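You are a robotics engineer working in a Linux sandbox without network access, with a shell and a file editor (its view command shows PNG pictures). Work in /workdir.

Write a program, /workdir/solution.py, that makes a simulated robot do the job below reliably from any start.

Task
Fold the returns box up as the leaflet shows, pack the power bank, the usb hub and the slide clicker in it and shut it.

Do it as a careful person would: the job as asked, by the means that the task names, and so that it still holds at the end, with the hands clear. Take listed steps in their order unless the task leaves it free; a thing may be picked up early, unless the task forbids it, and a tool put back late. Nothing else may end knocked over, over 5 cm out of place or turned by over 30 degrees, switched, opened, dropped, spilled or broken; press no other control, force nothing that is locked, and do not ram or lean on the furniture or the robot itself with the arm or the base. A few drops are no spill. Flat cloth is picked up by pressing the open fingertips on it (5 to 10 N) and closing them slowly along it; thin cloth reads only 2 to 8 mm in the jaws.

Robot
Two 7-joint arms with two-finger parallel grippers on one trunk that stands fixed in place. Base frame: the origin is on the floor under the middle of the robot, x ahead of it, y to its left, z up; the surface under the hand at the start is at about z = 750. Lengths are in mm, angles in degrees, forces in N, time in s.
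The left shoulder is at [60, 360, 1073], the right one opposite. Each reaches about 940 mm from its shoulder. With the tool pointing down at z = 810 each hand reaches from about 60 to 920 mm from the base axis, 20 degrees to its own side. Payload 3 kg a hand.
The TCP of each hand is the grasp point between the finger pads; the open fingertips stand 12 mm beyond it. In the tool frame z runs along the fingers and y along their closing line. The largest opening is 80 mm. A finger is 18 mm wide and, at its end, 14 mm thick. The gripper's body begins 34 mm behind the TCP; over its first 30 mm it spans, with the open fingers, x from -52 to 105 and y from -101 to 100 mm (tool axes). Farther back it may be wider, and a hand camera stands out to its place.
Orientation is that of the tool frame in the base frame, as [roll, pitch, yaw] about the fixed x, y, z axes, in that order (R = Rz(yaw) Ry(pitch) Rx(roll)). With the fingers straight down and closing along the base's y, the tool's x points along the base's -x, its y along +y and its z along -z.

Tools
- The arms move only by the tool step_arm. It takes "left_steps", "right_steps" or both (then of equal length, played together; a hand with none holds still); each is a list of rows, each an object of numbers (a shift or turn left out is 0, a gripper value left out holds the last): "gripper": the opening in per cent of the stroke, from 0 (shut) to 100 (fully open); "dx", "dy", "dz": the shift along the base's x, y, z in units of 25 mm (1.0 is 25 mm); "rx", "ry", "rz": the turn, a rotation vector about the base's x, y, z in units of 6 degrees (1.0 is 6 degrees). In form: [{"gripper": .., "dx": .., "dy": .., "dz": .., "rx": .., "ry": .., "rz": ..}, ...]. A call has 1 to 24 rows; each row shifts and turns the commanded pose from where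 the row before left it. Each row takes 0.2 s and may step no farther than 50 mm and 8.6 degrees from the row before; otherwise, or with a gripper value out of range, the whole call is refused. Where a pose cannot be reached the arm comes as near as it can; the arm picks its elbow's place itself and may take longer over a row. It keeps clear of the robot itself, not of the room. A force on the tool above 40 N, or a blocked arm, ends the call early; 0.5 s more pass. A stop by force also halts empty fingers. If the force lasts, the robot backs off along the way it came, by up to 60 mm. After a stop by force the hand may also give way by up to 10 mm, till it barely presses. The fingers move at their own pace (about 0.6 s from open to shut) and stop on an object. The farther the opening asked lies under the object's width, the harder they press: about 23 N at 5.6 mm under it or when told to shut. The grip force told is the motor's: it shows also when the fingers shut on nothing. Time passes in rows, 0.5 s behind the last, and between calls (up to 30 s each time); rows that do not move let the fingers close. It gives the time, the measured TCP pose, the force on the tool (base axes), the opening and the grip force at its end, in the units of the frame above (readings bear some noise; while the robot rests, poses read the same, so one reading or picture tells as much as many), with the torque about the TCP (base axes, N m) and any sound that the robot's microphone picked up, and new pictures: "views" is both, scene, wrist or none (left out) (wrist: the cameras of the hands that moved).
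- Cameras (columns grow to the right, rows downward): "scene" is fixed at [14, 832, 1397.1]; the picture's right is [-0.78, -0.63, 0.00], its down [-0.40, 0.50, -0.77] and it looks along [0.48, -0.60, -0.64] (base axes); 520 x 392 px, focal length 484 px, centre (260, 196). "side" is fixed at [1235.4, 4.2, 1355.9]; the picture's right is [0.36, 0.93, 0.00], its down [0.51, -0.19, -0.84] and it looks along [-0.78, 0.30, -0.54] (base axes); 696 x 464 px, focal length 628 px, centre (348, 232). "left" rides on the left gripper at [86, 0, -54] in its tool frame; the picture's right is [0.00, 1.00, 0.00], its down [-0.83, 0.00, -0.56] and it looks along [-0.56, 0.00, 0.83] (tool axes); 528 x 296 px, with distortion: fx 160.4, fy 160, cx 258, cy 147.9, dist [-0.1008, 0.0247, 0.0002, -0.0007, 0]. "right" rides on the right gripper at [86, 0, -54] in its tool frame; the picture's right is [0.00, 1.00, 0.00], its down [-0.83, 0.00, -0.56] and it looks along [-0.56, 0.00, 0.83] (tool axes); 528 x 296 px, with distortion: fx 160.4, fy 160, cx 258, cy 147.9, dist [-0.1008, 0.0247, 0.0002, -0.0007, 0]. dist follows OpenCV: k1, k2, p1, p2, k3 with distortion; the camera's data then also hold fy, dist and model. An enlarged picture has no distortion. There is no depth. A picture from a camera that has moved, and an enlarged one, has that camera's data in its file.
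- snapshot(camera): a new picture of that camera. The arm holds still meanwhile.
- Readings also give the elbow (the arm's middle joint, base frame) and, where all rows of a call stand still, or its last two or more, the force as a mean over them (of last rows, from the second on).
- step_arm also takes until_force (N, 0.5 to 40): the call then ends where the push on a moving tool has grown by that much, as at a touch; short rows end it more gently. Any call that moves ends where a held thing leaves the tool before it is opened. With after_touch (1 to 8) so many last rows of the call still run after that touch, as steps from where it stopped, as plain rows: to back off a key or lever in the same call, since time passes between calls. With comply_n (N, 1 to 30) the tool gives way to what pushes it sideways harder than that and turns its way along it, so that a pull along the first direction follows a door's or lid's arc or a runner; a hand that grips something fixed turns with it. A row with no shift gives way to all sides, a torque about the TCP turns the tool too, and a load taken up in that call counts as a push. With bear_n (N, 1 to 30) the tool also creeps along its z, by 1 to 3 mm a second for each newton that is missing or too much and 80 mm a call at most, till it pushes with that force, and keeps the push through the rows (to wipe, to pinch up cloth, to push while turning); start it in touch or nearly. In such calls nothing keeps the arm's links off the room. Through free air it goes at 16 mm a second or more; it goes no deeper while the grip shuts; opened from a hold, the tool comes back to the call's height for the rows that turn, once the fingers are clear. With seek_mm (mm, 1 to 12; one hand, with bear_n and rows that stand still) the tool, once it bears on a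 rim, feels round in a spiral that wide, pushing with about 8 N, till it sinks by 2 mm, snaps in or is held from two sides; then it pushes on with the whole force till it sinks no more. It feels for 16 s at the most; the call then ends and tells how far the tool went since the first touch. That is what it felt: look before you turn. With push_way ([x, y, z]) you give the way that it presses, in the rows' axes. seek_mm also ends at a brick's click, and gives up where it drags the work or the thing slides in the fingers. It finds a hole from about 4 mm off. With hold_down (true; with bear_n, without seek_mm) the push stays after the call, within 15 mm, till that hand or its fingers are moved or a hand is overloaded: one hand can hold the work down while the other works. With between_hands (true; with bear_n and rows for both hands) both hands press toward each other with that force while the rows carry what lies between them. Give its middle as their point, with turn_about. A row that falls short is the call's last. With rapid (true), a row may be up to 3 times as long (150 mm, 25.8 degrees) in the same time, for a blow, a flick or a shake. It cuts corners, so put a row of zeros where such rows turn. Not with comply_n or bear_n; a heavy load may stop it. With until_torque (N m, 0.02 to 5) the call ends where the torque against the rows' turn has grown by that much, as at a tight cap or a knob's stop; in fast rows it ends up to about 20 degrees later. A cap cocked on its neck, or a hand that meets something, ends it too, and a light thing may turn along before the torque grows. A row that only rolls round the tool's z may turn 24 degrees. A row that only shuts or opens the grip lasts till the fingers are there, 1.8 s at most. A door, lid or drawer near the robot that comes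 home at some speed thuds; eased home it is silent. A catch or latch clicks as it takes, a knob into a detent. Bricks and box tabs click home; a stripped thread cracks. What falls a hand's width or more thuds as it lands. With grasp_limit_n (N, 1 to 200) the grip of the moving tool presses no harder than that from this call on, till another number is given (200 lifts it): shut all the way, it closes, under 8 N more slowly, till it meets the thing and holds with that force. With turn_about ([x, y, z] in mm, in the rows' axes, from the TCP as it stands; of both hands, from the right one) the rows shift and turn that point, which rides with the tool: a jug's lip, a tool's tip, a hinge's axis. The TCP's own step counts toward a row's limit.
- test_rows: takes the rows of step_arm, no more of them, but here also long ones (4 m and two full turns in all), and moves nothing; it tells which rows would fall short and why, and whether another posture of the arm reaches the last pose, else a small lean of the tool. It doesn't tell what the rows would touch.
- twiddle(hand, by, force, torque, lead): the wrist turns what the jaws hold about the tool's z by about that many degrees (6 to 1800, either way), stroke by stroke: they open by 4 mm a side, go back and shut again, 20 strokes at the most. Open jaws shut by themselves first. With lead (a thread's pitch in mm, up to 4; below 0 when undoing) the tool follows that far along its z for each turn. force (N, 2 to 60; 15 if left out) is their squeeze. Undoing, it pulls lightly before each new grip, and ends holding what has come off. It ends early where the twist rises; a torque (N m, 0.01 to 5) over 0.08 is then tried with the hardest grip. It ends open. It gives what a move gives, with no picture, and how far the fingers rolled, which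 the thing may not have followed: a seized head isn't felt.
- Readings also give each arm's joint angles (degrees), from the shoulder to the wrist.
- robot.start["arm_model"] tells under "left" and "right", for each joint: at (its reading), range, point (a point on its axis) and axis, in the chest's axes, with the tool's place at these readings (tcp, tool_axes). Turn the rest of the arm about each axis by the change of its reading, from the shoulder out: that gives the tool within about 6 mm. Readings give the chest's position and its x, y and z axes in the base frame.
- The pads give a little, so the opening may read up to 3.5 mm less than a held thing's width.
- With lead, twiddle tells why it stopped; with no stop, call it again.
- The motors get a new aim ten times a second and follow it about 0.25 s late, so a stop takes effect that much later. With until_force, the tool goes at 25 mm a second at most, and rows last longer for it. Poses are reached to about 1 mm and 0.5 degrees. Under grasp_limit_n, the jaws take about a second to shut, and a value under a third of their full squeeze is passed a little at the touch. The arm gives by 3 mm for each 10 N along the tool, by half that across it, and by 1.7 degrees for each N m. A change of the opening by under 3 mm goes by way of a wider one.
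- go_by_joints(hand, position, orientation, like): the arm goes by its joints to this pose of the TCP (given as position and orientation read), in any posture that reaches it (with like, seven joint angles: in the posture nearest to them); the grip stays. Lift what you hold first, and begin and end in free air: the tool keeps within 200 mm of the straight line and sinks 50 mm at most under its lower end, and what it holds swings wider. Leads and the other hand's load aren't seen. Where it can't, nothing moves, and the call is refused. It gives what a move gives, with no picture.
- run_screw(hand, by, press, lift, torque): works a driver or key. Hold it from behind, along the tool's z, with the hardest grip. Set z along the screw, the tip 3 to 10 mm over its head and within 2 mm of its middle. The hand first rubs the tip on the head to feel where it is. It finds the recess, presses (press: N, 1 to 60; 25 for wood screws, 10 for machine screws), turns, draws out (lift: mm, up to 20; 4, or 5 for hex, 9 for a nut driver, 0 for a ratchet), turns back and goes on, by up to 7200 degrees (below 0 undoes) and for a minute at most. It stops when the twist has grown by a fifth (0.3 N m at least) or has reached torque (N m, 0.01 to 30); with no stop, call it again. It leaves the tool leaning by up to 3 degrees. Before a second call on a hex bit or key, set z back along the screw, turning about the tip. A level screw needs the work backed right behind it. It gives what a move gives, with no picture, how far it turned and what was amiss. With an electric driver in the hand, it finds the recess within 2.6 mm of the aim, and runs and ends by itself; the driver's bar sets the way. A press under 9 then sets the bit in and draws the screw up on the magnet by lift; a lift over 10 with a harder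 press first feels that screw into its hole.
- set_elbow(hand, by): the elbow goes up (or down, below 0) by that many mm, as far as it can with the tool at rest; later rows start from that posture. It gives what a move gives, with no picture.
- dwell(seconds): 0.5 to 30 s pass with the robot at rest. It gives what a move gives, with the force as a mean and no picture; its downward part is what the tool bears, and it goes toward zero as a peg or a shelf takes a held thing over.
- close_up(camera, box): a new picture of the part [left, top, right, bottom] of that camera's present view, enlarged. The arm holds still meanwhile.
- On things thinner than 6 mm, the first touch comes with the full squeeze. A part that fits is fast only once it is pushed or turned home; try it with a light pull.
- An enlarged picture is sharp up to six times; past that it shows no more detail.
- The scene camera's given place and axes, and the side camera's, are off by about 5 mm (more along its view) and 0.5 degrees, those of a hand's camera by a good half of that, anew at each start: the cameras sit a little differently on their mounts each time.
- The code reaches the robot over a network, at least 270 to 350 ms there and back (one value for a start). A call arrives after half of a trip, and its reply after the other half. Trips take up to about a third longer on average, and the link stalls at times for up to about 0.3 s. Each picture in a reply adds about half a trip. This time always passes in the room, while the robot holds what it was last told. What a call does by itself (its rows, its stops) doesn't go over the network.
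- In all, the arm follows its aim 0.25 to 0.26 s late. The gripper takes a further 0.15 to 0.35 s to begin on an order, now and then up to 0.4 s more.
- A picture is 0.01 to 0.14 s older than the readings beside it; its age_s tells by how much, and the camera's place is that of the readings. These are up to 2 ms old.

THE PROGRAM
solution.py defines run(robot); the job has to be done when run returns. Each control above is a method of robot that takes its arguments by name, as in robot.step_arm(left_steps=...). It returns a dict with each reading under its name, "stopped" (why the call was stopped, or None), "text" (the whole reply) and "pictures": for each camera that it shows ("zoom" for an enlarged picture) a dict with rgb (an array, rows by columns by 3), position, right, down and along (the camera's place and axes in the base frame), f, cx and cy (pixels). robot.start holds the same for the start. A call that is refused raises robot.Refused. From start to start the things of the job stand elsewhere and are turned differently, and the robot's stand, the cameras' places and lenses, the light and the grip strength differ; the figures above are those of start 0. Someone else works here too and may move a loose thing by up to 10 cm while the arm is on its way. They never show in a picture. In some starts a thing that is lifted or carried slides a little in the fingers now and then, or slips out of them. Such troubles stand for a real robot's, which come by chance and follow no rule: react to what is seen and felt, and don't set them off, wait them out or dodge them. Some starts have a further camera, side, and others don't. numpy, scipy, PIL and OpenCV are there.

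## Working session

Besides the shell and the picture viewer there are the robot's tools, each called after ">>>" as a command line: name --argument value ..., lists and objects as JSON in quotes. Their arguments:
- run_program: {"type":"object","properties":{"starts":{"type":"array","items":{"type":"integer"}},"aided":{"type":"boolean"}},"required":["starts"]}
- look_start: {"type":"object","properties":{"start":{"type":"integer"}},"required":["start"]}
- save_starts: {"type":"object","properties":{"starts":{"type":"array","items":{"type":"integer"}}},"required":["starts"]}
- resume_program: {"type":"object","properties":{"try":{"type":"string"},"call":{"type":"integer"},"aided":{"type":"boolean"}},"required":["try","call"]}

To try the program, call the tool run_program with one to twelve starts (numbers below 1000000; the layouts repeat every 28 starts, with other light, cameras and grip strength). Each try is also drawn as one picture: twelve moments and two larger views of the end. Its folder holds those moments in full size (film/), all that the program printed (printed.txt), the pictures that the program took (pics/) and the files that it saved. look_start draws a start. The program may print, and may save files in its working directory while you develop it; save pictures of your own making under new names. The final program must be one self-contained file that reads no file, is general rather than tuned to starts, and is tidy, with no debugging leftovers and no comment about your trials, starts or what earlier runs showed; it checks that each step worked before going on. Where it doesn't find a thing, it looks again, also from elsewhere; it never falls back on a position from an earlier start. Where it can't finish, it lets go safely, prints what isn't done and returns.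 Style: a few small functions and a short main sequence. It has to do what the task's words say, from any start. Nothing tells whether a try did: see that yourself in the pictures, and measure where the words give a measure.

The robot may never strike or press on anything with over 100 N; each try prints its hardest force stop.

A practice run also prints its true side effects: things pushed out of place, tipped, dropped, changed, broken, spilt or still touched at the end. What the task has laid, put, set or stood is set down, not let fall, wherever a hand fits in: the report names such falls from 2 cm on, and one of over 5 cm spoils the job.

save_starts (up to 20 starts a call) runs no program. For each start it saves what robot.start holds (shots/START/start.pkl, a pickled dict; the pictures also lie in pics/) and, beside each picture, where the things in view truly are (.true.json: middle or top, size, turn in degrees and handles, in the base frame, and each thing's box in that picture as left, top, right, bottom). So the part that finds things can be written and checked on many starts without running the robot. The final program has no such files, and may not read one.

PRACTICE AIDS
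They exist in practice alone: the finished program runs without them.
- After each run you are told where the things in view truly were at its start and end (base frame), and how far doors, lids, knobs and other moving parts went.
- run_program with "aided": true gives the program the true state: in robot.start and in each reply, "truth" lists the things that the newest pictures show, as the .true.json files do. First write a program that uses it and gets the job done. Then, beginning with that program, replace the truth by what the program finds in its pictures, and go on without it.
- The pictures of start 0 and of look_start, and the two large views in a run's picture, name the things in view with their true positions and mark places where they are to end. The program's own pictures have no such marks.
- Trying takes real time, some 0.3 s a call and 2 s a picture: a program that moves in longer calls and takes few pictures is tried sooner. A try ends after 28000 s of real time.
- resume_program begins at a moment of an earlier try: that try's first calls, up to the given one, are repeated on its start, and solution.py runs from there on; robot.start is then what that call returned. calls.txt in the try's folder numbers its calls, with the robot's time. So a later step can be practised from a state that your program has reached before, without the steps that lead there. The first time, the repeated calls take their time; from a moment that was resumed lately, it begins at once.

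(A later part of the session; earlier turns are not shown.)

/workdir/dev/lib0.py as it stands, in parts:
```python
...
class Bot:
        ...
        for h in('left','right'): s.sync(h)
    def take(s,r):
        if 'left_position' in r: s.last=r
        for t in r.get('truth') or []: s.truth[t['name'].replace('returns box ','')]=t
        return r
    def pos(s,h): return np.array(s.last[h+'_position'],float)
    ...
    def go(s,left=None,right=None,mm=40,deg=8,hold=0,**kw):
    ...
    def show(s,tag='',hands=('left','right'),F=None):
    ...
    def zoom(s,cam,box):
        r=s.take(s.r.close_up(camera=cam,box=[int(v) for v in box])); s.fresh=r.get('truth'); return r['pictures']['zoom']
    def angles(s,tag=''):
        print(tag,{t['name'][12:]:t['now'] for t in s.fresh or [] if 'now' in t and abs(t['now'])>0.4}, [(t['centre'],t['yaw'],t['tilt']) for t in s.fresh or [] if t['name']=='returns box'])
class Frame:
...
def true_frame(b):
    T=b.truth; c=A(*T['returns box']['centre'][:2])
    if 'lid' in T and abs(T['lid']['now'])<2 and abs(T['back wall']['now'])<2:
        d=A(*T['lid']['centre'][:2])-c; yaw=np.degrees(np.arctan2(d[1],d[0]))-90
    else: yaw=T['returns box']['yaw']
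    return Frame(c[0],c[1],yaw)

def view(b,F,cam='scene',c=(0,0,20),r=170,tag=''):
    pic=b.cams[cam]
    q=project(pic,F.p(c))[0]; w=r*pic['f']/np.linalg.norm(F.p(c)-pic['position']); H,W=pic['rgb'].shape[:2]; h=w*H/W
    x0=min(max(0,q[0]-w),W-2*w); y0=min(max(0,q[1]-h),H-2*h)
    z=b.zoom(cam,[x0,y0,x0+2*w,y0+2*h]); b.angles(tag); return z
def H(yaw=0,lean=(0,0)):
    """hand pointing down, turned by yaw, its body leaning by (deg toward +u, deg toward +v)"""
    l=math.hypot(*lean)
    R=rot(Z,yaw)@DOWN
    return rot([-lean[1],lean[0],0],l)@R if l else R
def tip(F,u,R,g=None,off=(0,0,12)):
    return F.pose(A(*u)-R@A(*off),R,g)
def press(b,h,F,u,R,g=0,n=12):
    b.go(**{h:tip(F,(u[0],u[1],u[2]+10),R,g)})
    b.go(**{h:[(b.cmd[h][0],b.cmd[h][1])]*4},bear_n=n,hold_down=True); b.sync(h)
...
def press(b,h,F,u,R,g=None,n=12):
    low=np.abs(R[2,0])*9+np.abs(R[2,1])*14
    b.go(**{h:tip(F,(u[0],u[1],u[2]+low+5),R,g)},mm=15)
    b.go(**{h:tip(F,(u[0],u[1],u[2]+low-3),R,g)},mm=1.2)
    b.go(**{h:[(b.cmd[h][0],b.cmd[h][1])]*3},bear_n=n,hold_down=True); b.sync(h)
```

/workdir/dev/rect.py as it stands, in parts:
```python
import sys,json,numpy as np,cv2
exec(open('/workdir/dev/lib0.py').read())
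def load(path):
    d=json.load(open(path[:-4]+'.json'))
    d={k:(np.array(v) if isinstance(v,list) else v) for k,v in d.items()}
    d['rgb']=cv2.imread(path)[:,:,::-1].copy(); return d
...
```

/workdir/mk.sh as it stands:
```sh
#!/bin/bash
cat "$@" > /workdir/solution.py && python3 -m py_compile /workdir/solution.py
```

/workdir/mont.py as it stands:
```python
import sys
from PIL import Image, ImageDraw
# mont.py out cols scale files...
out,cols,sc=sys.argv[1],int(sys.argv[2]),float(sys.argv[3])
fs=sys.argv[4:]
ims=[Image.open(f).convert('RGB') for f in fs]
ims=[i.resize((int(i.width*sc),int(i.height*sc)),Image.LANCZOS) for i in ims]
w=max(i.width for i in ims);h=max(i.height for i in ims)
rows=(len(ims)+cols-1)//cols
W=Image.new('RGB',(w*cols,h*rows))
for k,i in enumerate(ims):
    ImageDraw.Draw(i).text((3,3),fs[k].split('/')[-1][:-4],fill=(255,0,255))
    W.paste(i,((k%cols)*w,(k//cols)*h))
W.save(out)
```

>>> run_program --starts '[3]' --aided true

```text
start 3: the program ran to its end; ended at 31 s after 19 calls; force stops 0; side effects: returns box is still touched; picture: runs/010_start3/film.png
truly, at the start (base frame, mm): returns box middle [518.0, 137.0, 751.0], turned -8.0 degrees; power bank middle [324.0, -186.0, 760.0], turned -174.0 degrees; returns box inside top [518.0, 139.0, 753.0], turned -8.0 degrees; usb hub middle [484.0, -183.0, 759.0], turned 43.0 degrees; slide clicker middle [394.0, -232.0, 760.0], turned -12.0 degrees; returns box back wall middle [533.0, 239.0, 751.0], turned to -0.0 degrees (shut 90.0, open 0.0); returns box right back ear middle [658.0, 220.0, 751.0], turned to 0.0 degrees (shut 90.0, open 0.0); returns box lid middle [547.0, 335.0, 751.0], turned to 0.0 degrees (shut 90.0, open 0.0); returns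 box right side middle [644.0, 119.0, 751.0], turned to 0.0 degrees (shut 90.0, open 0.0); returns box left back ear middle [407.0, 257.0, 751.0], turned to 0.0 degrees (shut 90.0, open 0.0); returns box right lid wing middle [663.0, 321.0, 751.0], turned to 0.0 degrees (shut 90.0, open 0.0); returns box inner wall middle [495.0, -20.0, 751.0], turned to -0.0 degrees (shut 90.0, open 0.0); returns box left side middle [392.0, 156.0, 751.0], turned to 0.0 degrees (shut 90.0, open 0.0); returns box left lid wing middle [432.0, 355.0, 751.0], turned to 0.0 degrees (shut 90.0, open 0.0); returns box front wall middle [503.0, 36.0, 751.0], turned to -0.0 degrees (shut 90.0, open 0.0); leaflet middle [844.0, 226.0, 883.0], turned -109.0 degrees
truly, at the end (base frame, mm): returns box middle [520.0, 139.0, 751.0], turned -8.0 degrees; power bank middle [324.0, -186.0, 760.0], turned -174.0 degrees; returns box inside top [520.0, 141.0, 753.0], turned -8.0 degrees; usb hub middle [484.0, -183.0, 759.0], turned 43.0 degrees; slide clicker middle [394.0, -232.0, 760.0], turned -12.0 degrees; returns box left side middle [394.0, 158.0, 752.0], turned to 1.1 degrees (shut 90.0, open 0.0); returns box front wall middle [505.0, 38.0, 751.0], turned to 0.0 degrees (shut 90.0, open 0.0); returns box wall top middle [501.0, 9.0, 752.0], turned to -0.0 degrees (shut 90.0, open 0.0); returns box left back ear middle [409.0, 258.0, 752.0], turned to 0.0 degrees (shut 90.0, open 0.0); returns box inner wall middle [497.0, -19.0, 752.0], turned to -0.0 degrees (shut 90.0, open 0.0); returns box right front ear middle [631.0, 19.0, 752.0], turned to 0.0 degrees (shut 90.0, open 0.0); returns box right side middle [646.0, 121.0, 752.0], turned to 0.0 degrees (shut 90.0, open 0.0); returns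 box left front ear middle [380.0, 56.0, 752.0], turned to 0.0 degrees (shut 90.0, open 0.0); returns box back wall middle [535.0, 240.0, 751.0], turned to 0.0 degrees (shut 90.0, open 0.0); returns box left lid wing middle [434.0, 356.0, 752.0], turned to 0.0 degrees (shut 90.0, open 0.0); returns box right back ear middle [661.0, 221.0, 752.0], turned to 0.0 degrees (shut 90.0, open 0.0)
truly, parts that move: returns box back wall turns from 90 (shut) to 0 (open) degrees: -0 at the start, -0 to -0 on the way, 0 at the end; returns box right back ear turns from 90 (shut) to 0 (open) degrees: 0 at the start, 0 to 0 on the way, 0 at the end; returns box lid turns from 90 (shut) to 0 (open) degrees: 0 at the start, 0 to 0 on the way, 0 at the end; returns box right side turns from 90 (shut) to 0 (open) degrees: 0 at the start, 0 to 0 on the way, 0 at the end; returns box left back ear turns from 90 (shut) to 0 (open) degrees: 0 at the start, 0 to 0 on the way, 0 at the end; returns box right lid wing turns from 90 (shut) to 0 (open) degrees: 0 at the start, 0 to 0 on the way, 0 at the end; returns box inner wall turns from 90 (shut) to 0 (open) degrees: -0 at the start, -0 to -0 on the way, -0 at the end; returns box left side turns from 90 (shut) to 0 (open) degrees: 0 at the start, 0 to 1.1 on the way, 1.1 at the end
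[518. 137. 750.] -8.332560096374166
over 5.2 l p[-165.5   25.4   19.2] e[2.5 0.4 1.2] f[-0.4 -0.2  0.6] o39.9 g0.1 | r p[ 28.1 -57.6  22.9] e[-1.9  0.5 -0.7] f[-0.6  0.2  0.3] o40.2 g0.1 
press 10.0 l p[-165.9   25.3   19.3] e[2.1 0.3 1.3] f[0. 0. 0.] o39.9 g0.1 | r p[ 31.2 -56.6  17. ] e[0. 0. 0.] f[-2.2 -3.4 15.2] o39.9 g0.4 
low 12.1 l p[-165.9   25.2   14.5] e[0.1 0.2 1. ] f[0.2 0.1 0.7] o39.9 g0.1 | r p[ 31.2 -56.5  17. ] e[-0.   0.1  0. ] f[-3.1 -4.2 17.1] o39.9 g0.4 
settled 17.2 l p[-166.7   25.1   13.5] e[-0.8 -0.8  0.4] f[-0.6  0.4  0.5] o39.9 g0.0 | r p[ 31.3 -56.4  17. ] e[0.1 0.2 0. ] f[-1.7 -4.7 16. ] o39.9 g0.6 
edge 20.1 l p[-160.    25.7   13.6] e[0. 0. 0.] f[ 0.8 -0.4  0.1] o39.9 g0.0 | r p[ 31.8 -56.2  16.7] e[ 0.6  0.4 -0.3] f[-2.4 -3.3 17.1] o39.9 g0.4 
edge+ 21.7 l p[-159.5   25.6   13.5] e[-1.1 -0.3  0.4] f[-3.8 -0.6  0.8] o40.0 g0.2 | r p[ 31.9 -56.2  16.7] e[ 0.6  0.4 -0.3] f[-1.5 -3.6 16.9] o39.9 g0.3 
 {} [([520.0, 139.0, 751.0], -8.0, 0)]
arc10 24.6 l p[-158.5   25.9   21.9] e[-0.9  0.   0.5] f[-0.5 -0.6 -0.3] o40.1 g0.0 | r p[ 32.  -56.1  16.7] e[ 0.7  0.5 -0.3] f[-1.1 -3.1 17.2] o39.9 g0.4 
 {'left side': 1.1} [([520.0, 139.0, 751.0], -8.0, 0)]
arc20 27.4 l p[-156.    25.9   29.6] e[-0.5 -0.   0.1] f[ 0.3  0.5 -0.5] o40.1 g0.1 | r p[ 32.  -56.1  16.7] e[ 0.7  0.5 -0.3] f[-2.2 -2.9 18. ] o39.9 g0.7 
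 {'left side': 1.1} [([520.0, 139.0, 751.0], -8.0, 0)]
arc40 30.3 l p[-147.9   26.    44.6] e[-0.7  0.2  0.7] f[-0.4  1.2  0.4] o40.1 g0.1 | r p[ 31.9 -56.   16.7] e[ 0.7  0.6 -0.3] f[-1.1 -3.4 16.7] o39.9 g0.5 
 {'left side': 1.1} [([520.0, 139.0, 751.0], -8.0, 0)]
```

```bash
cd /workdir; ls -la /tmp/st.pkl; ls runs/005_start14; cat runs/010_start3/calls.txt | tr '\n' ';'
```

```text
-rw-r--r-- 1 agent agent 1581337 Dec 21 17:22 /tmp/st.pkl
calls.txt
film
film.png
pics
printed.txt
solution.py
1 3.3 s step_arm;2 5.2 s step_arm;3 6.2 s step_arm;4 8.5 s step_arm;5 10.0 s step_arm;6 12.1 s step_arm;7 13.3 s step_arm;8 14.6 s step_arm;9 15.9 s step_arm;10 17.2 s step_arm;11 20.1 s step_arm;12 21.7 s step_arm;13 22.1 s close_up;14 24.6 s step_arm;15 25.0 s close_up;16 27.4 s step_arm;17 27.9 s close_up;18 30.3 s step_arm;19 30.7 s close_up;
```

```bash
cd /workdir && mkdir -p ck && python3 - <<'E'
s=open('dev/lib0.py').read()
s=s.replace("""    def take(s,r):
""","""    def take(s,r):
        if r is not s.r.start: s.n+=1
        s.clock=r.get('clock')
""")
s+='''
def ck(b,name,F):
    b.go(left=b.cmd['left'])if False else None
    b.take(b.r.dwell(seconds=0.5))
    pickle.dump(dict(cmd=b.cmd,cams=b.cams,F=(F.o[0],F.o[1],F.yaw),n=b.n,truth=b.truth),open(f"/workdir/ck/{b.last['clock']}_{b.last['left_position'][0]}.pkl",'wb'))
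    print('CHECKPOINT',name,'call',b.n)
def begin(robot):
    b=Bot(robot)
    if robot.start['clock']==0: return b,true_frame(b)
    S=pickle.load(open(f"/workdir/ck/{b.last['clock']}_{b.last['left_position'][0]}.pkl",'rb'))
    b.cmd,b.cams,b.n,b.truth=S['cmd'],S['cams'],S['n'],S['truth']
    return b,Frame(*S['F'])
'''
open('dev/lib0.py','w').write(s)
E
cat > dev/e2.py <<'E'
def run(robot):
    b,F=begin(robot)
    Rr=H(90,(0,-15)); Rl=H(0)
    b.go(left=tip(F,(-165,25,150),Rl,40),right=tip(F,(30,-55,150),Rr,40),hold=1)
    b.go(left=tip(F,(-168,25,6),Rl),right=tip(F,(30,-55,12),Rr),hold=1)
    press(b,'right',F,(30,-55,3),Rr,g=None,n=22); b.show('press',F=F)
    z=1.0
    b.go(left=tip(F,(-166,25,z),Rl),mm=1,hold=1); b.show('low',F=F)
    ck(b,'low',F)
    b.go(left=tip(F,(-156,25,z),Rl),mm=1,hold=2); b.show('edge',F=F)
    view(b,F,c=(-100,0,20))
    L=-101.6-(-156+9)
    arc=lambda a,r=L: tip(F,(-101.6-9-r*math.cos(math.radians(a)),25,z+r*math.sin(math.radians(a))),Rl)
    for a0,a1 in((0,3),(3,6),(6,10),(10,20),(20,40)):
        b.go(left=[arc(a) for a in np.linspace(a0,a1,5)[1:]],hold=3); b.show(f'arc{a1}',F=F)
        view(b,F,c=(-100,0,20))
E
./mk.sh dev/lib0.py dev/e2.py
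```

```text
(no output)
```

>>> run_program --starts '[3]' --aided true

```text
start 3: the program ran to its end; ended at 32 s after 19 calls; force stops 0; side effects: returns box is still touched; picture: runs/011_start3/film.png
truly, at the start (base frame, mm): returns box middle [518.0, 137.0, 751.0], turned -8.0 degrees; power bank middle [324.0, -186.0, 760.0], turned -174.0 degrees; returns box inside top [518.0, 139.0, 753.0], turned -8.0 degrees; usb hub middle [484.0, -183.0, 759.0], turned 43.0 degrees; slide clicker middle [394.0, -232.0, 760.0], turned -12.0 degrees; returns box back wall middle [533.0, 239.0, 751.0], turned to -0.0 degrees (shut 90.0, open 0.0); returns box right back ear middle [658.0, 220.0, 751.0], turned to 0.0 degrees (shut 90.0, open 0.0); returns box lid middle [547.0, 335.0, 751.0], turned to 0.0 degrees (shut 90.0, open 0.0); returns box right side middle [644.0, 119.0, 751.0], turned to 0.0 degrees (shut 90.0, open 0.0); returns box left back ear middle [407.0, 257.0, 751.0], turned to 0.0 degrees (shut 90.0, open 0.0); returns box right lid wing middle [663.0, 321.0, 751.0], turned to 0.0 degrees (shut 90.0, open 0.0); returns box inner wall middle [495.0, -20.0, 751.0], turned to -0.0 degrees (shut 90.0, open 0.0); returns box left side middle [392.0, 156.0, 751.0], turned to 0.0 degrees (shut 90.0, open 0.0); returns box left lid wing middle [432.0, 355.0, 751.0], turned to 0.0 degrees (shut 90.0, open 0.0); returns box front wall middle [503.0, 36.0, 751.0], turned to -0.0 degrees (shut 90.0, open 0.0); leaflet middle [844.0, 226.0, 883.0], turned -109.0 degrees
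truly, at the end (base frame, mm): returns box middle [522.0, 140.0, 751.0], turned -9.0 degrees; power bank middle [324.0, -186.0, 760.0], turned -174.0 degrees; returns box inside top [522.0, 142.0, 753.0], turned -9.0 degrees; usb hub middle [484.0, -183.0, 759.0], turned 43.0 degrees; slide clicker middle [394.0, -232.0, 760.0], turned -12.0 degrees; returns box left side middle [396.0, 159.0, 752.0], turned to 0.9 degrees (shut 90.0, open 0.0); returns box front wall middle [506.0, 39.0, 752.0], turned to 0.0 degrees (shut 90.0, open 0.0); returns box wall top middle [502.0, 11.0, 752.0], turned to -0.0 degrees (shut 90.0, open 0.0); returns box left back ear middle [411.0, 260.0, 752.0], turned to 0.0 degrees (shut 90.0, open 0.0); returns box inner wall middle [498.0, -17.0, 752.0], turned to -0.0 degrees (shut 90.0, open 0.0); returns box right front ear middle [632.0, 20.0, 752.0], turned to 0.0 degrees (shut 90.0, open 0.0); returns box right side middle [647.0, 122.0, 752.0], turned to 0.0 degrees (shut 90.0, open 0.0); returns box left front ear middle [381.0, 58.0, 752.0], turned to 0.0 degrees (shut 90.0, open 0.0); returns box back wall middle [537.0, 242.0, 751.0], turned to 0.0 degrees (shut 90.0, open 0.0); returns box right back ear middle [662.0, 222.0, 752.0], turned to 0.0 degrees (shut 90.0, open 0.0); returns box left lid wing middle [437.0, 358.0, 752.0], turned to 0.0 degrees (shut 90.0, open 0.0)
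truly, parts that move: returns box back wall turns from 90 (shut) to 0 (open) degrees: -0 at the start, -0 to -0 on the way, 0 at the end; returns box right back ear turns from 90 (shut) to 0 (open) degrees: 0 at the start, 0 to 0 on the way, 0 at the end; returns box lid turns from 90 (shut) to 0 (open) degrees: 0 at the start, 0 to 0 on the way, 0 at the end; returns box right side turns from 90 (shut) to 0 (open) degrees: 0 at the start, 0 to 0 on the way, 0 at the end; returns box left back ear turns from 90 (shut) to 0 (open) degrees: 0 at the start, 0 to 0 on the way, 0 at the end; returns box right lid wing turns from 90 (shut) to 0 (open) degrees: 0 at the start, 0 to 0 on the way, 0 at the end; returns box inner wall turns from 90 (shut) to 0 (open) degrees: -0 at the start, -0 to -0 on the way, -0 at the end; returns box left side turns from 90 (shut) to 0 (open) degrees: 0 at the start, 0 to 3.3 on the way, 0.9 at the end
press 9.9 l p[-166.3   25.1   19.7] e[1.7 0.1 1.7] f[0. 0. 0.] o39.9 g0.1 | r p[ 31.4 -57.   16.9] e[0. 0. 0.] f[-3.1 -6.2 19.7] o40.2 g0.1 
low 12.2 l p[-166.3   25.6   14. ] e[-0.3  0.6  1. ] f[ 0.8 -0.5 -0.1] o39.9 g0.1 | r p[ 31.5 -56.8  16.9] e[0.1 0.1 0. ] f[-3.5 -6.4 19.3] o40.2 g0.1 
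CHECKPOINT low call 7
edge 17.1 l p[-158.4   25.9   13.7] e[-2.4  0.9  0.7] f[-6.7  1.   1.9] o39.9 g0.1 | r p[ 32.9 -55.2  16.8] e[ 1.6  1.7 -0.1] f[-0.6 -5.1 20.9] o40.2 g0.0 
 {} [([521.0, 140.0, 751.0], -8.0, 0)]
arc3 19.9 l p[-158.4   25.6   15.4] e[-2.4  0.6  0. ] f[-4.4  1.8 -0.4] o39.9 g0.1 | r p[ 33.1 -55.1  16.8] e[ 1.7  1.9 -0.1] f[ 1.2 -4.9 21.6] o40.2 g0.0 
 {'left side': 1.7} [([521.0, 140.0, 751.0], -9.0, 0)]
arc6 22.8 l p[-157.9   25.6   17.9] e[-2.1  0.6  0.2] f[-3.8 -0.1 -0.4] o39.8 g0.1 | r p[ 33.2 -55.   16.8] e[ 1.8  2.  -0.1] f[ 0.6 -4.9 21.7] o40.2 g0.0 
 {'left side': 3.3} [([522.0, 140.0, 751.0], -9.0, 0)]
arc10 25.7 l p[-156.1   25.5   22. ] e[-0.8  0.5  1.1] f[-0.3 -0.  -0.2] o39.8 g0.0 | r p[ 33.3 -54.9  16.8] e[ 1.9  2.1 -0.1] f[ 0.2 -3.9 21.1] o40.2 g0.0 
 {'left side': 0.9} [([522.0, 140.0, 751.0], -9.0, 0)]
arc20 28.5 l p[-153.8   25.8   29.4] e[-0.5  0.8  0.9] f[ 0.5 -0.4  0.4] o39.8 g0.1 | r p[ 33.3 -54.9  16.8] e[ 1.9  2.1 -0.1] f[ 0.3 -2.8 21.2] o40.2 g0.1 
 {'left side': 0.9} [([522.0, 140.0, 751.0], -9.0, 0)]
arc40 31.4 l p[-145.5   25.4   43.2] e[-0.1  0.4  1. ] f[ 0.9  0.  -0.2] o39.8 g0.0 | r p[ 33.3 -54.8  16.8] e[ 1.9  2.2 -0.1] f[ 0.4 -3.5 21.7] o40.2 g0.1 
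 {'left side': 0.9} [([522.0, 140.0, 751.0], -9.0, 0)]
```

```bash
cd /workdir && cat > dev/e2.py <<'E'
def run(robot):
    b,F=begin(robot)
    Rl=H(0); z=1.0
    P=lambda u,z:tip(F,(u,25,z),Rl)
    b.go(left=[P(-161,1),P(-159,1),P(-157,1),P(-155.5,2),P(-154.5,4),P(-153.5,7),P(-152,11),P(-150,15),P(-148,19)],mm=5,hold=3); b.show('up',F=F)
    view(b,F,c=(-100,0,20))
    for u,z in((-140,25),(-130,30),(-120,32),(-110,32)):
        b.go(left=P(u,z),mm=3,hold=4); b.show('in',F=F)
        view(b,F,c=(-100,0,20))
    b.go(left=P(-160,32),mm=5,hold=4); b.show('out',F=F)
    view(b,F,c=(-100,0,20))
    b.take(robot.dwell(seconds=20))
    view(b,F,c=(-100,0,20))
E
./mk.sh dev/lib0.py dev/e2.py
```

```text
(no output)
```

>>> resume_program --try "011_start3" --call 7 --aided true

```text
start 3: the program crashed; ended at 13 s after 0 calls; force stops 0; side effects: returns box is still touched; picture: runs/012_start3/film.png
truly, at the start (base frame, mm): returns box middle [518.0, 137.0, 751.0], turned -8.0 degrees; power bank middle [324.0, -186.0, 760.0], turned -174.0 degrees; returns box inside top [518.0, 139.0, 753.0], turned -8.0 degrees; usb hub middle [484.0, -183.0, 759.0], turned 43.0 degrees; slide clicker middle [394.0, -232.0, 760.0], turned -12.0 degrees; returns box back wall middle [533.0, 239.0, 751.0], turned to -0.0 degrees (shut 90.0, open 0.0); returns box right back ear middle [658.0, 220.0, 751.0], turned to 0.0 degrees (shut 90.0, open 0.0); returns box lid middle [547.0, 335.0, 751.0], turned to 0.0 degrees (shut 90.0, open 0.0); returns box right side middle [644.0, 119.0, 751.0], turned to 0.0 degrees (shut 90.0, open 0.0); returns box left back ear middle [407.0, 257.0, 751.0], turned to 0.0 degrees (shut 90.0, open 0.0); returns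 box right lid wing middle [663.0, 321.0, 751.0], turned to 0.0 degrees (shut 90.0, open 0.0); returns box inner wall middle [495.0, -20.0, 751.0], turned to -0.0 degrees (shut 90.0, open 0.0); returns box left side middle [392.0, 156.0, 751.0], turned to 0.0 degrees (shut 90.0, open 0.0); returns box left lid wing middle [432.0, 355.0, 751.0], turned to 0.0 degrees (shut 90.0, open 0.0); returns box front wall middle [503.0, 36.0, 751.0], turned to -0.0 degrees (shut 90.0, open 0.0); leaflet middle [844.0, 226.0, 883.0], turned -109.0 degrees
truly, at the end (base frame, mm): returns box middle [519.0, 139.0, 751.0], turned -8.0 degrees; power bank middle [324.0, -186.0, 760.0], turned -174.0 degrees; returns box inside top [520.0, 141.0, 753.0], turned -8.0 degrees; usb hub middle [484.0, -183.0, 759.0], turned 43.0 degrees; slide clicker middle [394.0, -232.0, 760.0], turned -12.0 degrees; returns box left side middle [393.0, 157.0, 752.0], turned to 0.0 degrees (shut 90.0, open 0.0); returns box front wall middle [505.0, 38.0, 751.0], turned to 0.0 degrees (shut 90.0, open 0.0); returns box wall top middle [500.0, 9.0, 752.0], turned to -0.0 degrees (shut 90.0, open 0.0); returns box left back ear middle [408.0, 258.0, 752.0], turned to -0.0 degrees (shut 90.0, open 0.0); returns box inner wall middle [496.0, -19.0, 752.0], turned to -0.0 degrees (shut 90.0, open 0.0); returns box right front ear middle [630.0, 19.0, 751.0], turned to 0.0 degrees (shut 90.0, open 0.0); returns box right side middle [645.0, 121.0, 751.0], turned to 0.0 degrees (shut 90.0, open 0.0); returns box left front ear middle [379.0, 56.0, 752.0], turned to 0.0 degrees (shut 90.0, open 0.0); returns box back wall middle [534.0, 240.0, 751.0], turned to 0.0 degrees (shut 90.0, open 0.0); returns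 box left lid wing middle [433.0, 356.0, 752.0], turned to 0.0 degrees (shut 90.0, open 0.0); returns box right back ear middle [660.0, 222.0, 752.0], turned to 0.0 degrees (shut 90.0, open 0.0)
truly, parts that move: returns box back wall turns from 90 (shut) to 0 (open) degrees: -0 at the start, -0 to -0 on the way, 0 at the end; returns box right back ear turns from 90 (shut) to 0 (open) degrees: 0 at the start, 0 to 0 on the way, 0 at the end; returns box lid turns from 90 (shut) to 0 (open) degrees: 0 at the start, 0 to 0 on the way, 0 at the end; returns box right side turns from 90 (shut) to 0 (open) degrees: 0 at the start, 0 to 0 on the way, 0 at the end; returns box left back ear turns from 90 (shut) to 0 (open) degrees: 0 at the start, 0 to 0 on the way, -0 at the end; returns box right lid wing turns from 90 (shut) to 0 (open) degrees: 0 at the start, 0 to 0 on the way, 0 at the end; returns box inner wall turns from 90 (shut) to 0 (open) degrees: -0 at the start, -0 to -0 on the way, -0 at the end; returns box left side turns from 90 (shut) to 0 (open) degrees: 0 at the start, 0 to 0 on the way, 0 at the end
Traceback (most recent call last):
  File "solution.py", line 139, in run
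    b,F=begin(robot)
        ~~~~~^^^^^^^
  File "solution.py", line 135, in begin
    S=pickle.load(open(f"/workdir/ck/{b.last['clock']}_{b.last['left_position'][0]}.pkl",'rb'))
                  ~~~~^^^^^^^^^^^^^^^^^^^^^^^^^^^^^^^^^^^^^^^^^^^^^^^^^^^^^^^^^^^^^^^^^^^^^^^^
FileNotFoundError: [Errno 2] No such file or directory: '/workdir/ck/13.2_357.3.pkl'
```

```bash
cd /workdir && ls ck; head -9 runs/011_start3/calls.txt; sed -i "s|pickle.load(open(f\"/workdir/ck/{b.last\['clock'\]}_{b.last\['left_position'\]\[0\]}.pkl\",'rb'))|pickle.load(open(nearest_ck(b),'rb'))|" dev/lib0.py && cat >> dev/lib0.py <<'E'
def nearest_ck(b):
    import glob,os
    fs=glob.glob('/workdir/ck/*.pkl')
    def d(f):
        c,x=map(float,os.path.basename(f)[:-4].split('_')); return round(abs(c-b.last['clock'])+abs(x-b.last['left_position'][0]),1),-os.path.getmtime(f)
    f=min(fs,key=d); print('resume',f,b.last['clock'],b.last['left_position'][0]); return f
E
./mk.sh dev/lib0.py dev/e2.py
```

```text
13.6_357.2.pkl
1 3.2 s step_arm
2 5.0 s step_arm
3 6.1 s step_arm
4 8.4 s step_arm
5 9.9 s step_arm
6 12.2 s step_arm
7 13.6 s dwell
8 17.1 s step_arm
9 17.5 s close_up
```

>>> resume_program --try "011_start3" --call 7 --aided true

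```text
start 3: the program ran to its end; ended at 56 s after 14 calls; force stops 0; side effects: returns box is still touched; picture: runs/013_start3/film.png
truly, at the start (base frame, mm): returns box middle [518.0, 137.0, 751.0], turned -8.0 degrees; power bank middle [324.0, -186.0, 760.0], turned -174.0 degrees; returns box inside top [518.0, 139.0, 753.0], turned -8.0 degrees; usb hub middle [484.0, -183.0, 759.0], turned 43.0 degrees; slide clicker middle [394.0, -232.0, 760.0], turned -12.0 degrees; returns box back wall middle [533.0, 239.0, 751.0], turned to -0.0 degrees (shut 90.0, open 0.0); returns box right back ear middle [658.0, 220.0, 751.0], turned to 0.0 degrees (shut 90.0, open 0.0); returns box lid middle [547.0, 335.0, 751.0], turned to 0.0 degrees (shut 90.0, open 0.0); returns box right side middle [644.0, 119.0, 751.0], turned to 0.0 degrees (shut 90.0, open 0.0); returns box left back ear middle [407.0, 257.0, 751.0], turned to 0.0 degrees (shut 90.0, open 0.0); returns box right lid wing middle [663.0, 321.0, 751.0], turned to 0.0 degrees (shut 90.0, open 0.0); returns box inner wall middle [495.0, -20.0, 751.0], turned to -0.0 degrees (shut 90.0, open 0.0); returns box left side middle [392.0, 156.0, 751.0], turned to 0.0 degrees (shut 90.0, open 0.0); returns box left lid wing middle [432.0, 355.0, 751.0], turned to 0.0 degrees (shut 90.0, open 0.0); returns box front wall middle [503.0, 36.0, 751.0], turned to -0.0 degrees (shut 90.0, open 0.0); leaflet middle [844.0, 226.0, 883.0], turned -109.0 degrees
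truly, at the end (base frame, mm): returns box middle [523.0, 141.0, 751.0], turned -9.0 degrees; power bank middle [324.0, -186.0, 760.0], turned -174.0 degrees; returns box inside top [524.0, 143.0, 753.0], turned -9.0 degrees; usb hub middle [484.0, -183.0, 759.0], turned 43.0 degrees; slide clicker middle [394.0, -232.0, 760.0], turned -12.0 degrees; returns box front wall middle [508.0, 40.0, 752.0], turned to 0.0 degrees (shut 90.0, open 0.0); returns box left side middle [398.0, 160.0, 753.0], turned to 3.4 degrees (shut 90.0, open 0.0); returns box wall top middle [503.0, 11.0, 752.0], turned to -0.0 degrees (shut 90.0, open 0.0); returns box left back ear middle [413.0, 261.0, 753.0], turned to 0.0 degrees (shut 90.0, open 0.0); returns box inner wall middle [499.0, -17.0, 752.0], turned to -0.0 degrees (shut 90.0, open 0.0); returns box right front ear middle [633.0, 20.0, 752.0], turned to 0.0 degrees (shut 90.0, open 0.0); returns box right side middle [649.0, 122.0, 752.0], turned to 0.0 degrees (shut 90.0, open 0.0); returns box left front ear middle [382.0, 59.0, 753.0], turned to 0.0 degrees (shut 90.0, open 0.0); returns box back wall middle [539.0, 242.0, 751.0], turned to 0.0 degrees (shut 90.0, open 0.0); returns box right back ear middle [664.0, 222.0, 752.0], turned to 0.0 degrees (shut 90.0, open 0.0); returns box left lid wing middle [439.0, 359.0, 752.0], turned to 0.0 degrees (shut 90.0, open 0.0)
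truly, parts that move: returns box back wall turns from 90 (shut) to 0 (open) degrees: -0 at the start, -0 to -0 on the way, 0 at the end; returns box right back ear turns from 90 (shut) to 0 (open) degrees: 0 at the start, 0 to 0 on the way, 0 at the end; returns box lid turns from 90 (shut) to 0 (open) degrees: 0 at the start, 0 to 0 on the way, 0 at the end; returns box right side turns from 90 (shut) to 0 (open) degrees: 0 at the start, 0 to 0 on the way, 0 at the end; returns box left back ear turns from 90 (shut) to 0 (open) degrees: 0 at the start, 0 to 0 on the way, 0 at the end; returns box right lid wing turns from 90 (shut) to 0 (open) degrees: 0 at the start, 0 to 0 on the way, 0 at the end; returns box inner wall turns from 90 (shut) to 0 (open) degrees: -0 at the start, -0 to -0 on the way, -0 at the end; returns box left side turns from 90 (shut) to 0 (open) degrees: 0 at the start, 0 to 18.3 on the way, 3.4 at the end
resume /workdir/ck/13.6_357.2.pkl 13.2 357.3
up 16.6 l p[-152.8   26.    30.9] e[-4.8  1.  -0.1] f[-10.8   1.1   1.2] o40.2 g0.1 | r p[ 35.2 -54.5  16.9] e[3.8 2.5 0. ] f[ 3.7 -2.5 22. ] o39.7 g0.0 
 {'left side': 18.3} [([524.0, 140.0, 751.0], -9.0, 0)]
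in 19.7 l p[-140.2   25.1   37.5] e[-0.2  0.1  0.5] f[-0.5 -0.6 -0.1] o40.1 g0.0 | r p[ 35.2 -54.5  16.9] e[3.8 2.5 0. ] f[ 3.  -3.2 21.9] o39.7 g0.1 
 {'left side': 3.3} [([524.0, 140.0, 751.0], -9.0, 0)]
in 22.8 l p[-130.2   25.    42. ] e[-0.2 -0.   0. ] f[0.  0.4 0.1] o40.1 g0.1 | r p[ 35.1 -54.4  16.9] e[3.7 2.6 0. ] f[ 3.1 -2.4 22.2] o39.7 g0.1 
 {'left side': 3.3} [([524.0, 140.0, 751.0], -9.0, 0)]
in 25.9 l p[-120.5   24.2   45.1] e[-0.5 -0.8  1.1] f[-0.3  0.3 -0.4] o40.1 g0.0 | r p[ 35.1 -54.4  16.9] e[3.7 2.6 0. ] f[ 2.2 -1.2 22.5] o39.7 g0.1 
 {'left side': 3.3} [([524.0, 141.0, 751.0], -9.0, 0)]
in 29.0 l p[-110.    25.    44.2] e[0.  0.  0.2] f[-0.   0.2 -0.8] o40.1 g0.1 | r p[ 34.9 -54.3  16.9] e[3.6 2.6 0. ] f[ 2.9 -2.2 21.9] o39.7 g0.0 
 {'left side': 3.3} [([524.0, 141.0, 751.0], -9.0, 0)]
out 33.4 l p[-160.5   24.9   44.7] e[-0.5 -0.1  0.7] f[-0.1  0.2 -1.2] o40.1 g0.0 | r p[ 34.9 -54.3  16.9] e[3.6 2.6 0. ] f[ 2.5 -1.4 21.1] o39.7 g0.0 
 {'left side': 3.3} [([524.0, 141.0, 751.0], -9.0, 0)]
 {'left side': 3.4} [([523.0, 141.0, 751.0], -9.0, 0)]
```

```bash
cd /workdir && cat > dev/e2.py <<'E'
def run(robot):
    b,F=begin(robot)
    Rl=H(0); z=1.0
    P=lambda u,z,R=Rl:tip(F,(u,25,z),R)
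    b.go(left=[P(-161,1),P(-159,1),P(-157,1),P(-155.5,2),P(-154.5,4),P(-153.5,7),P(-152,11),P(-150,15),P(-148,19)],mm=5)
    b.go(left=[P(-165,19),P(-165,4)],mm=10)
    b.go(left=[P(-165,1)],mm=1,hold=1);b.show('low',F=F)
    view(b,F,c=(-100,0,20))
    b.go(left=[P(-158,1),P(-156,1),P(-154,1),P(-152.5,2),P(-151.5,4),P(-150.5,7),P(-149,11),P(-147,15),P(-144,19),P(-140,22)],mm=5,hold=3); b.show('up',F=F)
    view(b,F,c=(-100,0,20))
    for u,z in((-130,25),(-120,28)):
        b.go(left=P(u,z),mm=3,hold=6); b.show('in',F=F)
        view(b,F,c=(-100,0,20))
    b.go(left=P(-165,28),mm=5,hold=4); b.show('out',F=F)
    view(b,F,c=(-100,0,20))
    F=true_frame(b)
    ck(b,'two',F)
    for u,z in((-107,28),(-95,28)):
        b.go(left=[P(-165,8),P(-140,12),P(-125,22),P(u,z)],mm=5,hold=6); b.show('in',F=F)
        view(b,F,c=(-100,0,20))
        b.go(left=P(-165,28),mm=10,hold=4); b.show('out',F=F)
        view(b,F,c=(-100,0,20))
E
./mk.sh dev/lib0.py dev/e2.py
```

```text
(no output)
```

>>> resume_program --try "011_start3" --call 7 --aided true

```text
start 3: the program ran to its end; ended at 60 s after 23 calls; force stops 0; side effects: returns box is still touched; picture: runs/014_start3/film.png
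truly, at the start (base frame, mm): returns box middle [518.0, 137.0, 751.0], turned -8.0 degrees; power bank middle [324.0, -186.0, 760.0], turned -174.0 degrees; returns box inside top [518.0, 139.0, 753.0], turned -8.0 degrees; usb hub middle [484.0, -183.0, 759.0], turned 43.0 degrees; slide clicker middle [394.0, -232.0, 760.0], turned -12.0 degrees; returns box back wall middle [533.0, 239.0, 751.0], turned to -0.0 degrees (shut 90.0, open 0.0); returns box right back ear middle [658.0, 220.0, 751.0], turned to 0.0 degrees (shut 90.0, open 0.0); returns box lid middle [547.0, 335.0, 751.0], turned to 0.0 degrees (shut 90.0, open 0.0); returns box right side middle [644.0, 119.0, 751.0], turned to 0.0 degrees (shut 90.0, open 0.0); returns box left back ear middle [407.0, 257.0, 751.0], turned to 0.0 degrees (shut 90.0, open 0.0); returns box right lid wing middle [663.0, 321.0, 751.0], turned to 0.0 degrees (shut 90.0, open 0.0); returns box inner wall middle [495.0, -20.0, 751.0], turned to -0.0 degrees (shut 90.0, open 0.0); returns box left side middle [392.0, 156.0, 751.0], turned to 0.0 degrees (shut 90.0, open 0.0); returns box left lid wing middle [432.0, 355.0, 751.0], turned to 0.0 degrees (shut 90.0, open 0.0); returns box front wall middle [503.0, 36.0, 751.0], turned to -0.0 degrees (shut 90.0, open 0.0); leaflet middle [844.0, 226.0, 883.0], turned -109.0 degrees
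truly, at the end (base frame, mm): returns box middle [528.0, 140.0, 751.0], turned -10.0 degrees; power bank middle [324.0, -186.0, 760.0], turned -174.0 degrees; returns box inside top [528.0, 142.0, 753.0], turned -10.0 degrees; usb hub middle [484.0, -183.0, 759.0], turned 43.0 degrees; slide clicker middle [394.0, -232.0, 760.0], turned -12.0 degrees; returns box left side middle [402.0, 162.0, 754.0], turned to 5.4 degrees (shut 90.0, open 0.0); returns box front wall middle [510.0, 40.0, 752.0], turned to 0.1 degrees (shut 90.0, open 0.0); returns box wall top middle [505.0, 11.0, 752.0], turned to -0.0 degrees (shut 90.0, open 0.0); returns box left back ear middle [420.0, 263.0, 754.0], turned to 0.0 degrees (shut 90.0, open 0.0); returns box inner wall middle [500.0, -17.0, 752.0], turned to -0.0 degrees (shut 90.0, open 0.0); returns box right front ear middle [635.0, 17.0, 752.0], turned to 0.1 degrees (shut 90.0, open 0.0); returns box right side middle [653.0, 118.0, 752.0], turned to 0.1 degrees (shut 90.0, open 0.0); returns box left front ear middle [385.0, 61.0, 754.0], turned to 0.0 degrees (shut 90.0, open 0.0); returns box back wall middle [545.0, 241.0, 751.0], turned to 0.0 degrees (shut 90.0, open 0.0); returns box right back ear middle [670.0, 218.0, 752.0], turned to 0.0 degrees (shut 90.0, open 0.0); returns box left lid wing middle [448.0, 360.0, 752.0], turned to 0.0 degrees (shut 90.0, open 0.0)
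truly, parts that move: returns box back wall turns from 90 (shut) to 0 (open) degrees: -0 at the start, -0 to -0 on the way, 0 at the end; returns box right back ear turns from 90 (shut) to 0 (open) degrees: 0 at the start, 0 to 0 on the way, 0 at the end; returns box lid turns from 90 (shut) to 0 (open) degrees: 0 at the start, 0 to 0 on the way, 0 at the end; returns box right side turns from 90 (shut) to 0 (open) degrees: 0 at the start, 0 to 0.1 on the way, 0.1 at the end; returns box left back ear turns from 90 (shut) to 0 (open) degrees: 0 at the start, 0 to 0 on the way, 0 at the end; returns box right lid wing turns from 90 (shut) to 0 (open) degrees: 0 at the start, 0 to 0 on the way, 0 at the end; returns box inner wall turns from 90 (shut) to 0 (open) degrees: -0 at the start, -0 to -0 on the way, -0 at the end; returns box left side turns from 90 (shut) to 0 (open) degrees: 0 at the start, 0 to 21.4 on the way, 5.4 at the end
resume /workdir/ck/13.6_357.2.pkl 13.2 357.3
low 19.4 l p[-165.7   25.2   13.8] e[-0.7  0.2  0.8] f[ 0.1 -0.6 -0.5] o39.9 g0.1 | r p[ 35.1 -54.5  16.8] e[ 3.7  2.5 -0.1] f[ 3.7 -3.1 22.6] o40.0 g0.0 
 {} [([524.0, 141.0, 751.0], -9.0, 0)]
up 24.2 l p[-147.4   26.3   33.1] e[-7.4  1.3 -0.9] f[-18.3   3.4   3.4] o39.6 g0.1 | r p[ 37.8 -54.6  16.7] e[ 6.4  2.4 -0.2] f[ 9.  -3.  22.5] o39.5 g0.0 
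 {'left side': 21.4} [([528.0, 140.0, 751.0], -10.0, 0)]
in 27.6 l p[-129.7   25.8   37.2] e[0.3 0.8 0.2] f[ 0.7 -0.2 -1. ] o40.1 g0.1 | r p[ 37.3 -54.7  16.9] e[5.9 2.3 0. ] f[ 7.  -1.1 21.1] o39.0 g0.1 
 {'left side': 5.4} [([529.0, 140.0, 751.0], -10.0, 0)]
in 31.1 l p[-119.1   24.8   41.2] e[ 0.9 -0.2  1.2] f[-0.6 -0.8 -0.6] o40.1 g0.1 | r p[ 37.2 -54.7  16.9] e[5.8 2.3 0. ] f[ 6.8 -1.2 21.6] o39.0 g0.1 
 {'left side': 5.4} [([529.0, 140.0, 751.0], -10.0, 0)]
out 35.2 l p[-163.8   25.    42.4] e[1.2 0.  2.4] f[-0.4  0.1  0.1] o40.1 g0.0 | r p[ 37.  -54.6  16.9] e[5.6 2.3 0. ] f[ 7.2 -1.4 22. ] o39.2 g0.0 
 {'left side': 5.4} [([528.0, 140.0, 751.0], -10.0, 0)]
CHECKPOINT two call 20
in 43.9 l p[-106.2   23.8   41. ] e[ 0.8 -1.2  1. ] f[ 0.8 -0.5  0.2] o40.1 g0.0 | r p[ 24.3 -60.1  16.7] e[ 5.4  2.2 -0.2] f[ 6.6 -2.1 21.5] o39.2 g0.1 
 {'left side': 5.4} [([528.0, 140.0, 751.0], -10.0, 0)]
out 47.4 l p[-163.7   24.8   41.2] e[ 1.3 -0.2  1.2] f[-0.8 -0.4  0.1] o40.1 g0.1 | r p[ 24.1 -60.   16.7] e[ 5.2  2.3 -0.2] f[ 5.3 -2.2 21.3] o39.2 g0.0 
 {'left side': 5.4} [([528.0, 140.0, 751.0], -10.0, 0)]
in 55.1 l p[-96.1  24.5  41.4] e[-1.1 -0.5  1.4] f[-2.6 -0.1  0.4] o40.1 g0.0 | r p[ 24.  -60.   16.7] e[ 5.1  2.4 -0.2] f[ 6.  -1.9 21.8] o39.3 g0.0 
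 {'left side': 5.4} [([528.0, 140.0, 751.0], -10.0, 0)]
out 59.0 l p[-164.2   24.    41.7] e[ 0.8 -1.   1.7] f[ 1.1  0.5 -1.4] o40.1 g0.0 | r p[ 23.8 -60.   16.7] e[ 4.9  2.4 -0.2] f[ 5.5 -1.6 21.8] o39.3 g0.1 
 {'left side': 5.4} [([528.0, 140.0, 751.0], -10.0, 0)]
```

```bash
cd /workdir && ls runs/014_start3/pics/*.png | tr '\n' ' '; python3 mont.py v/a.png 2 1.6 $(ls runs/014_start3/pics/*zoom.png | head -2)
```

```text
runs/014_start3/pics/016_zoom.png runs/014_start3/pics/019_zoom.png runs/014_start3/pics/021_zoom.png runs/014_start3/pics/024_zoom.png runs/014_start3/pics/026_zoom.png runs/014_start3/pics/032_zoom.png runs/014_start3/pics/034_zoom.png runs/014_start3/pics/038_zoom.png runs/014_start3/pics/041_zoom.png 
```

View /workdir/v/a.png

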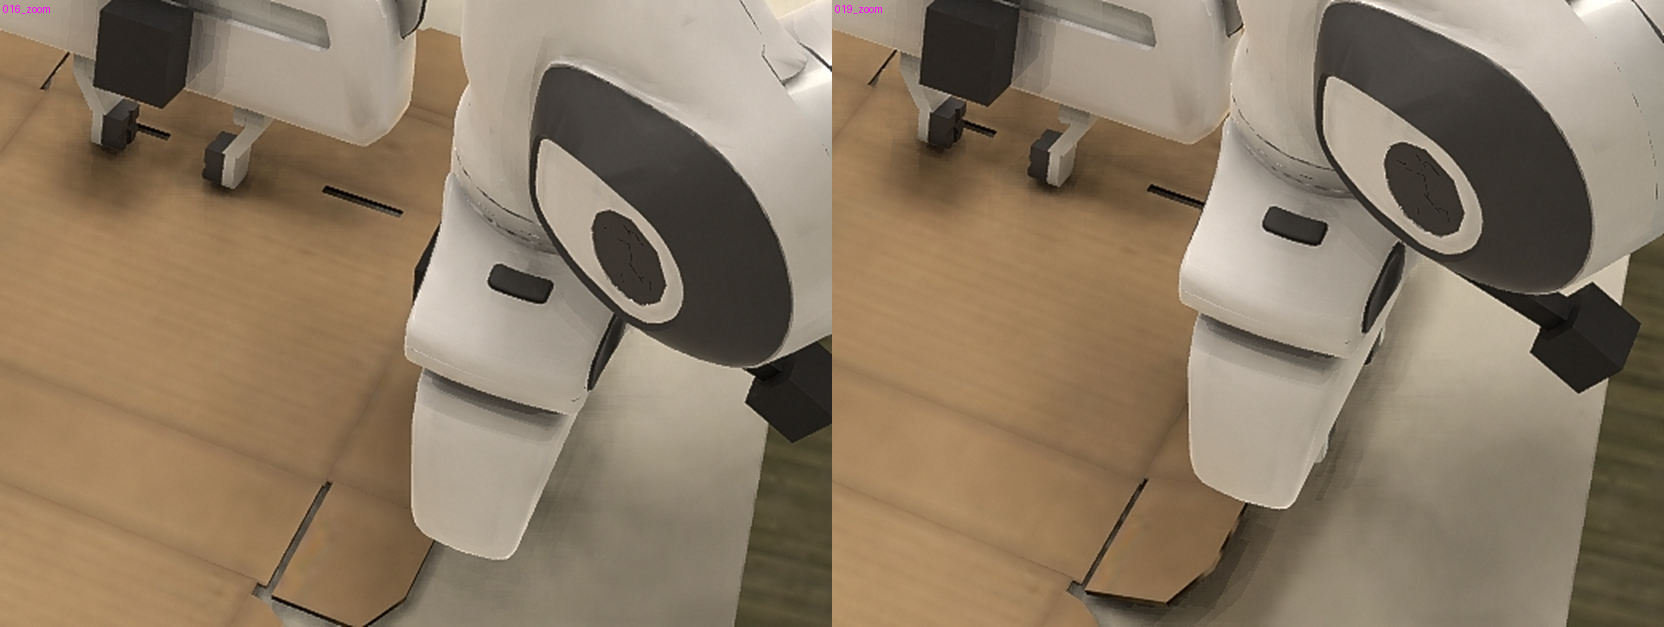

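```bash
cd /workdir && cat > dev/e2.py <<'E'
def run(robot):
    b,F=begin(robot)
    F=Frame(519.5,139.3,-8.3)
    def P(a,lean,inter,drop):
        R=H(0,(-lean,0)); t=math.radians(a)
        return tip(F,(-101.6-51.4*math.cos(t)+inter,25,0.3+51.4*math.sin(t)-drop),R,off=(-9,0,12))
    b.go(left=[P(0,0,k,0) for k in(-2,0,2,4,6,8)]+[P(4,0,8,0),P(8,2,8,0),P(12,6,8,0),P(16,10,8,0),P(20,14,8,.5),P(25,18,8,1),P(30,22,8,2),P(35,25,7,3),P(40,25,6,4)],hold=3); b.show('up',F=F)
    view(b,F,c=(-100,0,20)); b.zoom('left',[160,100,360,230]);b.angles()
    b.go(left=[P(45,25,5,6),P(50,25,4,8),P(55,25,3,10),P(60,25,3,12)],hold=5); b.show('up',F=F)
    b.zoom('left',[160,100,360,230]);b.angles()
    ck(b,'sixty',F)
    R=H(0,(-25,0))
    Q=lambda u,z:tip(F,(u,25,z),R,off=(-9,0,12))
    for u,z in((-115,32),(-103,32),(-92,32)):
        b.go(left=Q(u,z),mm=5,hold=6); b.show('in',F=F)
        view(b,F,c=(-100,0,20))
        b.go(left=Q(-150,22),mm=10,hold=4); b.show('out',F=F)
        view(b,F,c=(-100,0,20))
        b.go(left=Q(-150,12),mm=10)
E
./mk.sh dev/lib0.py dev/e2.py
```

```text
(no output)
```

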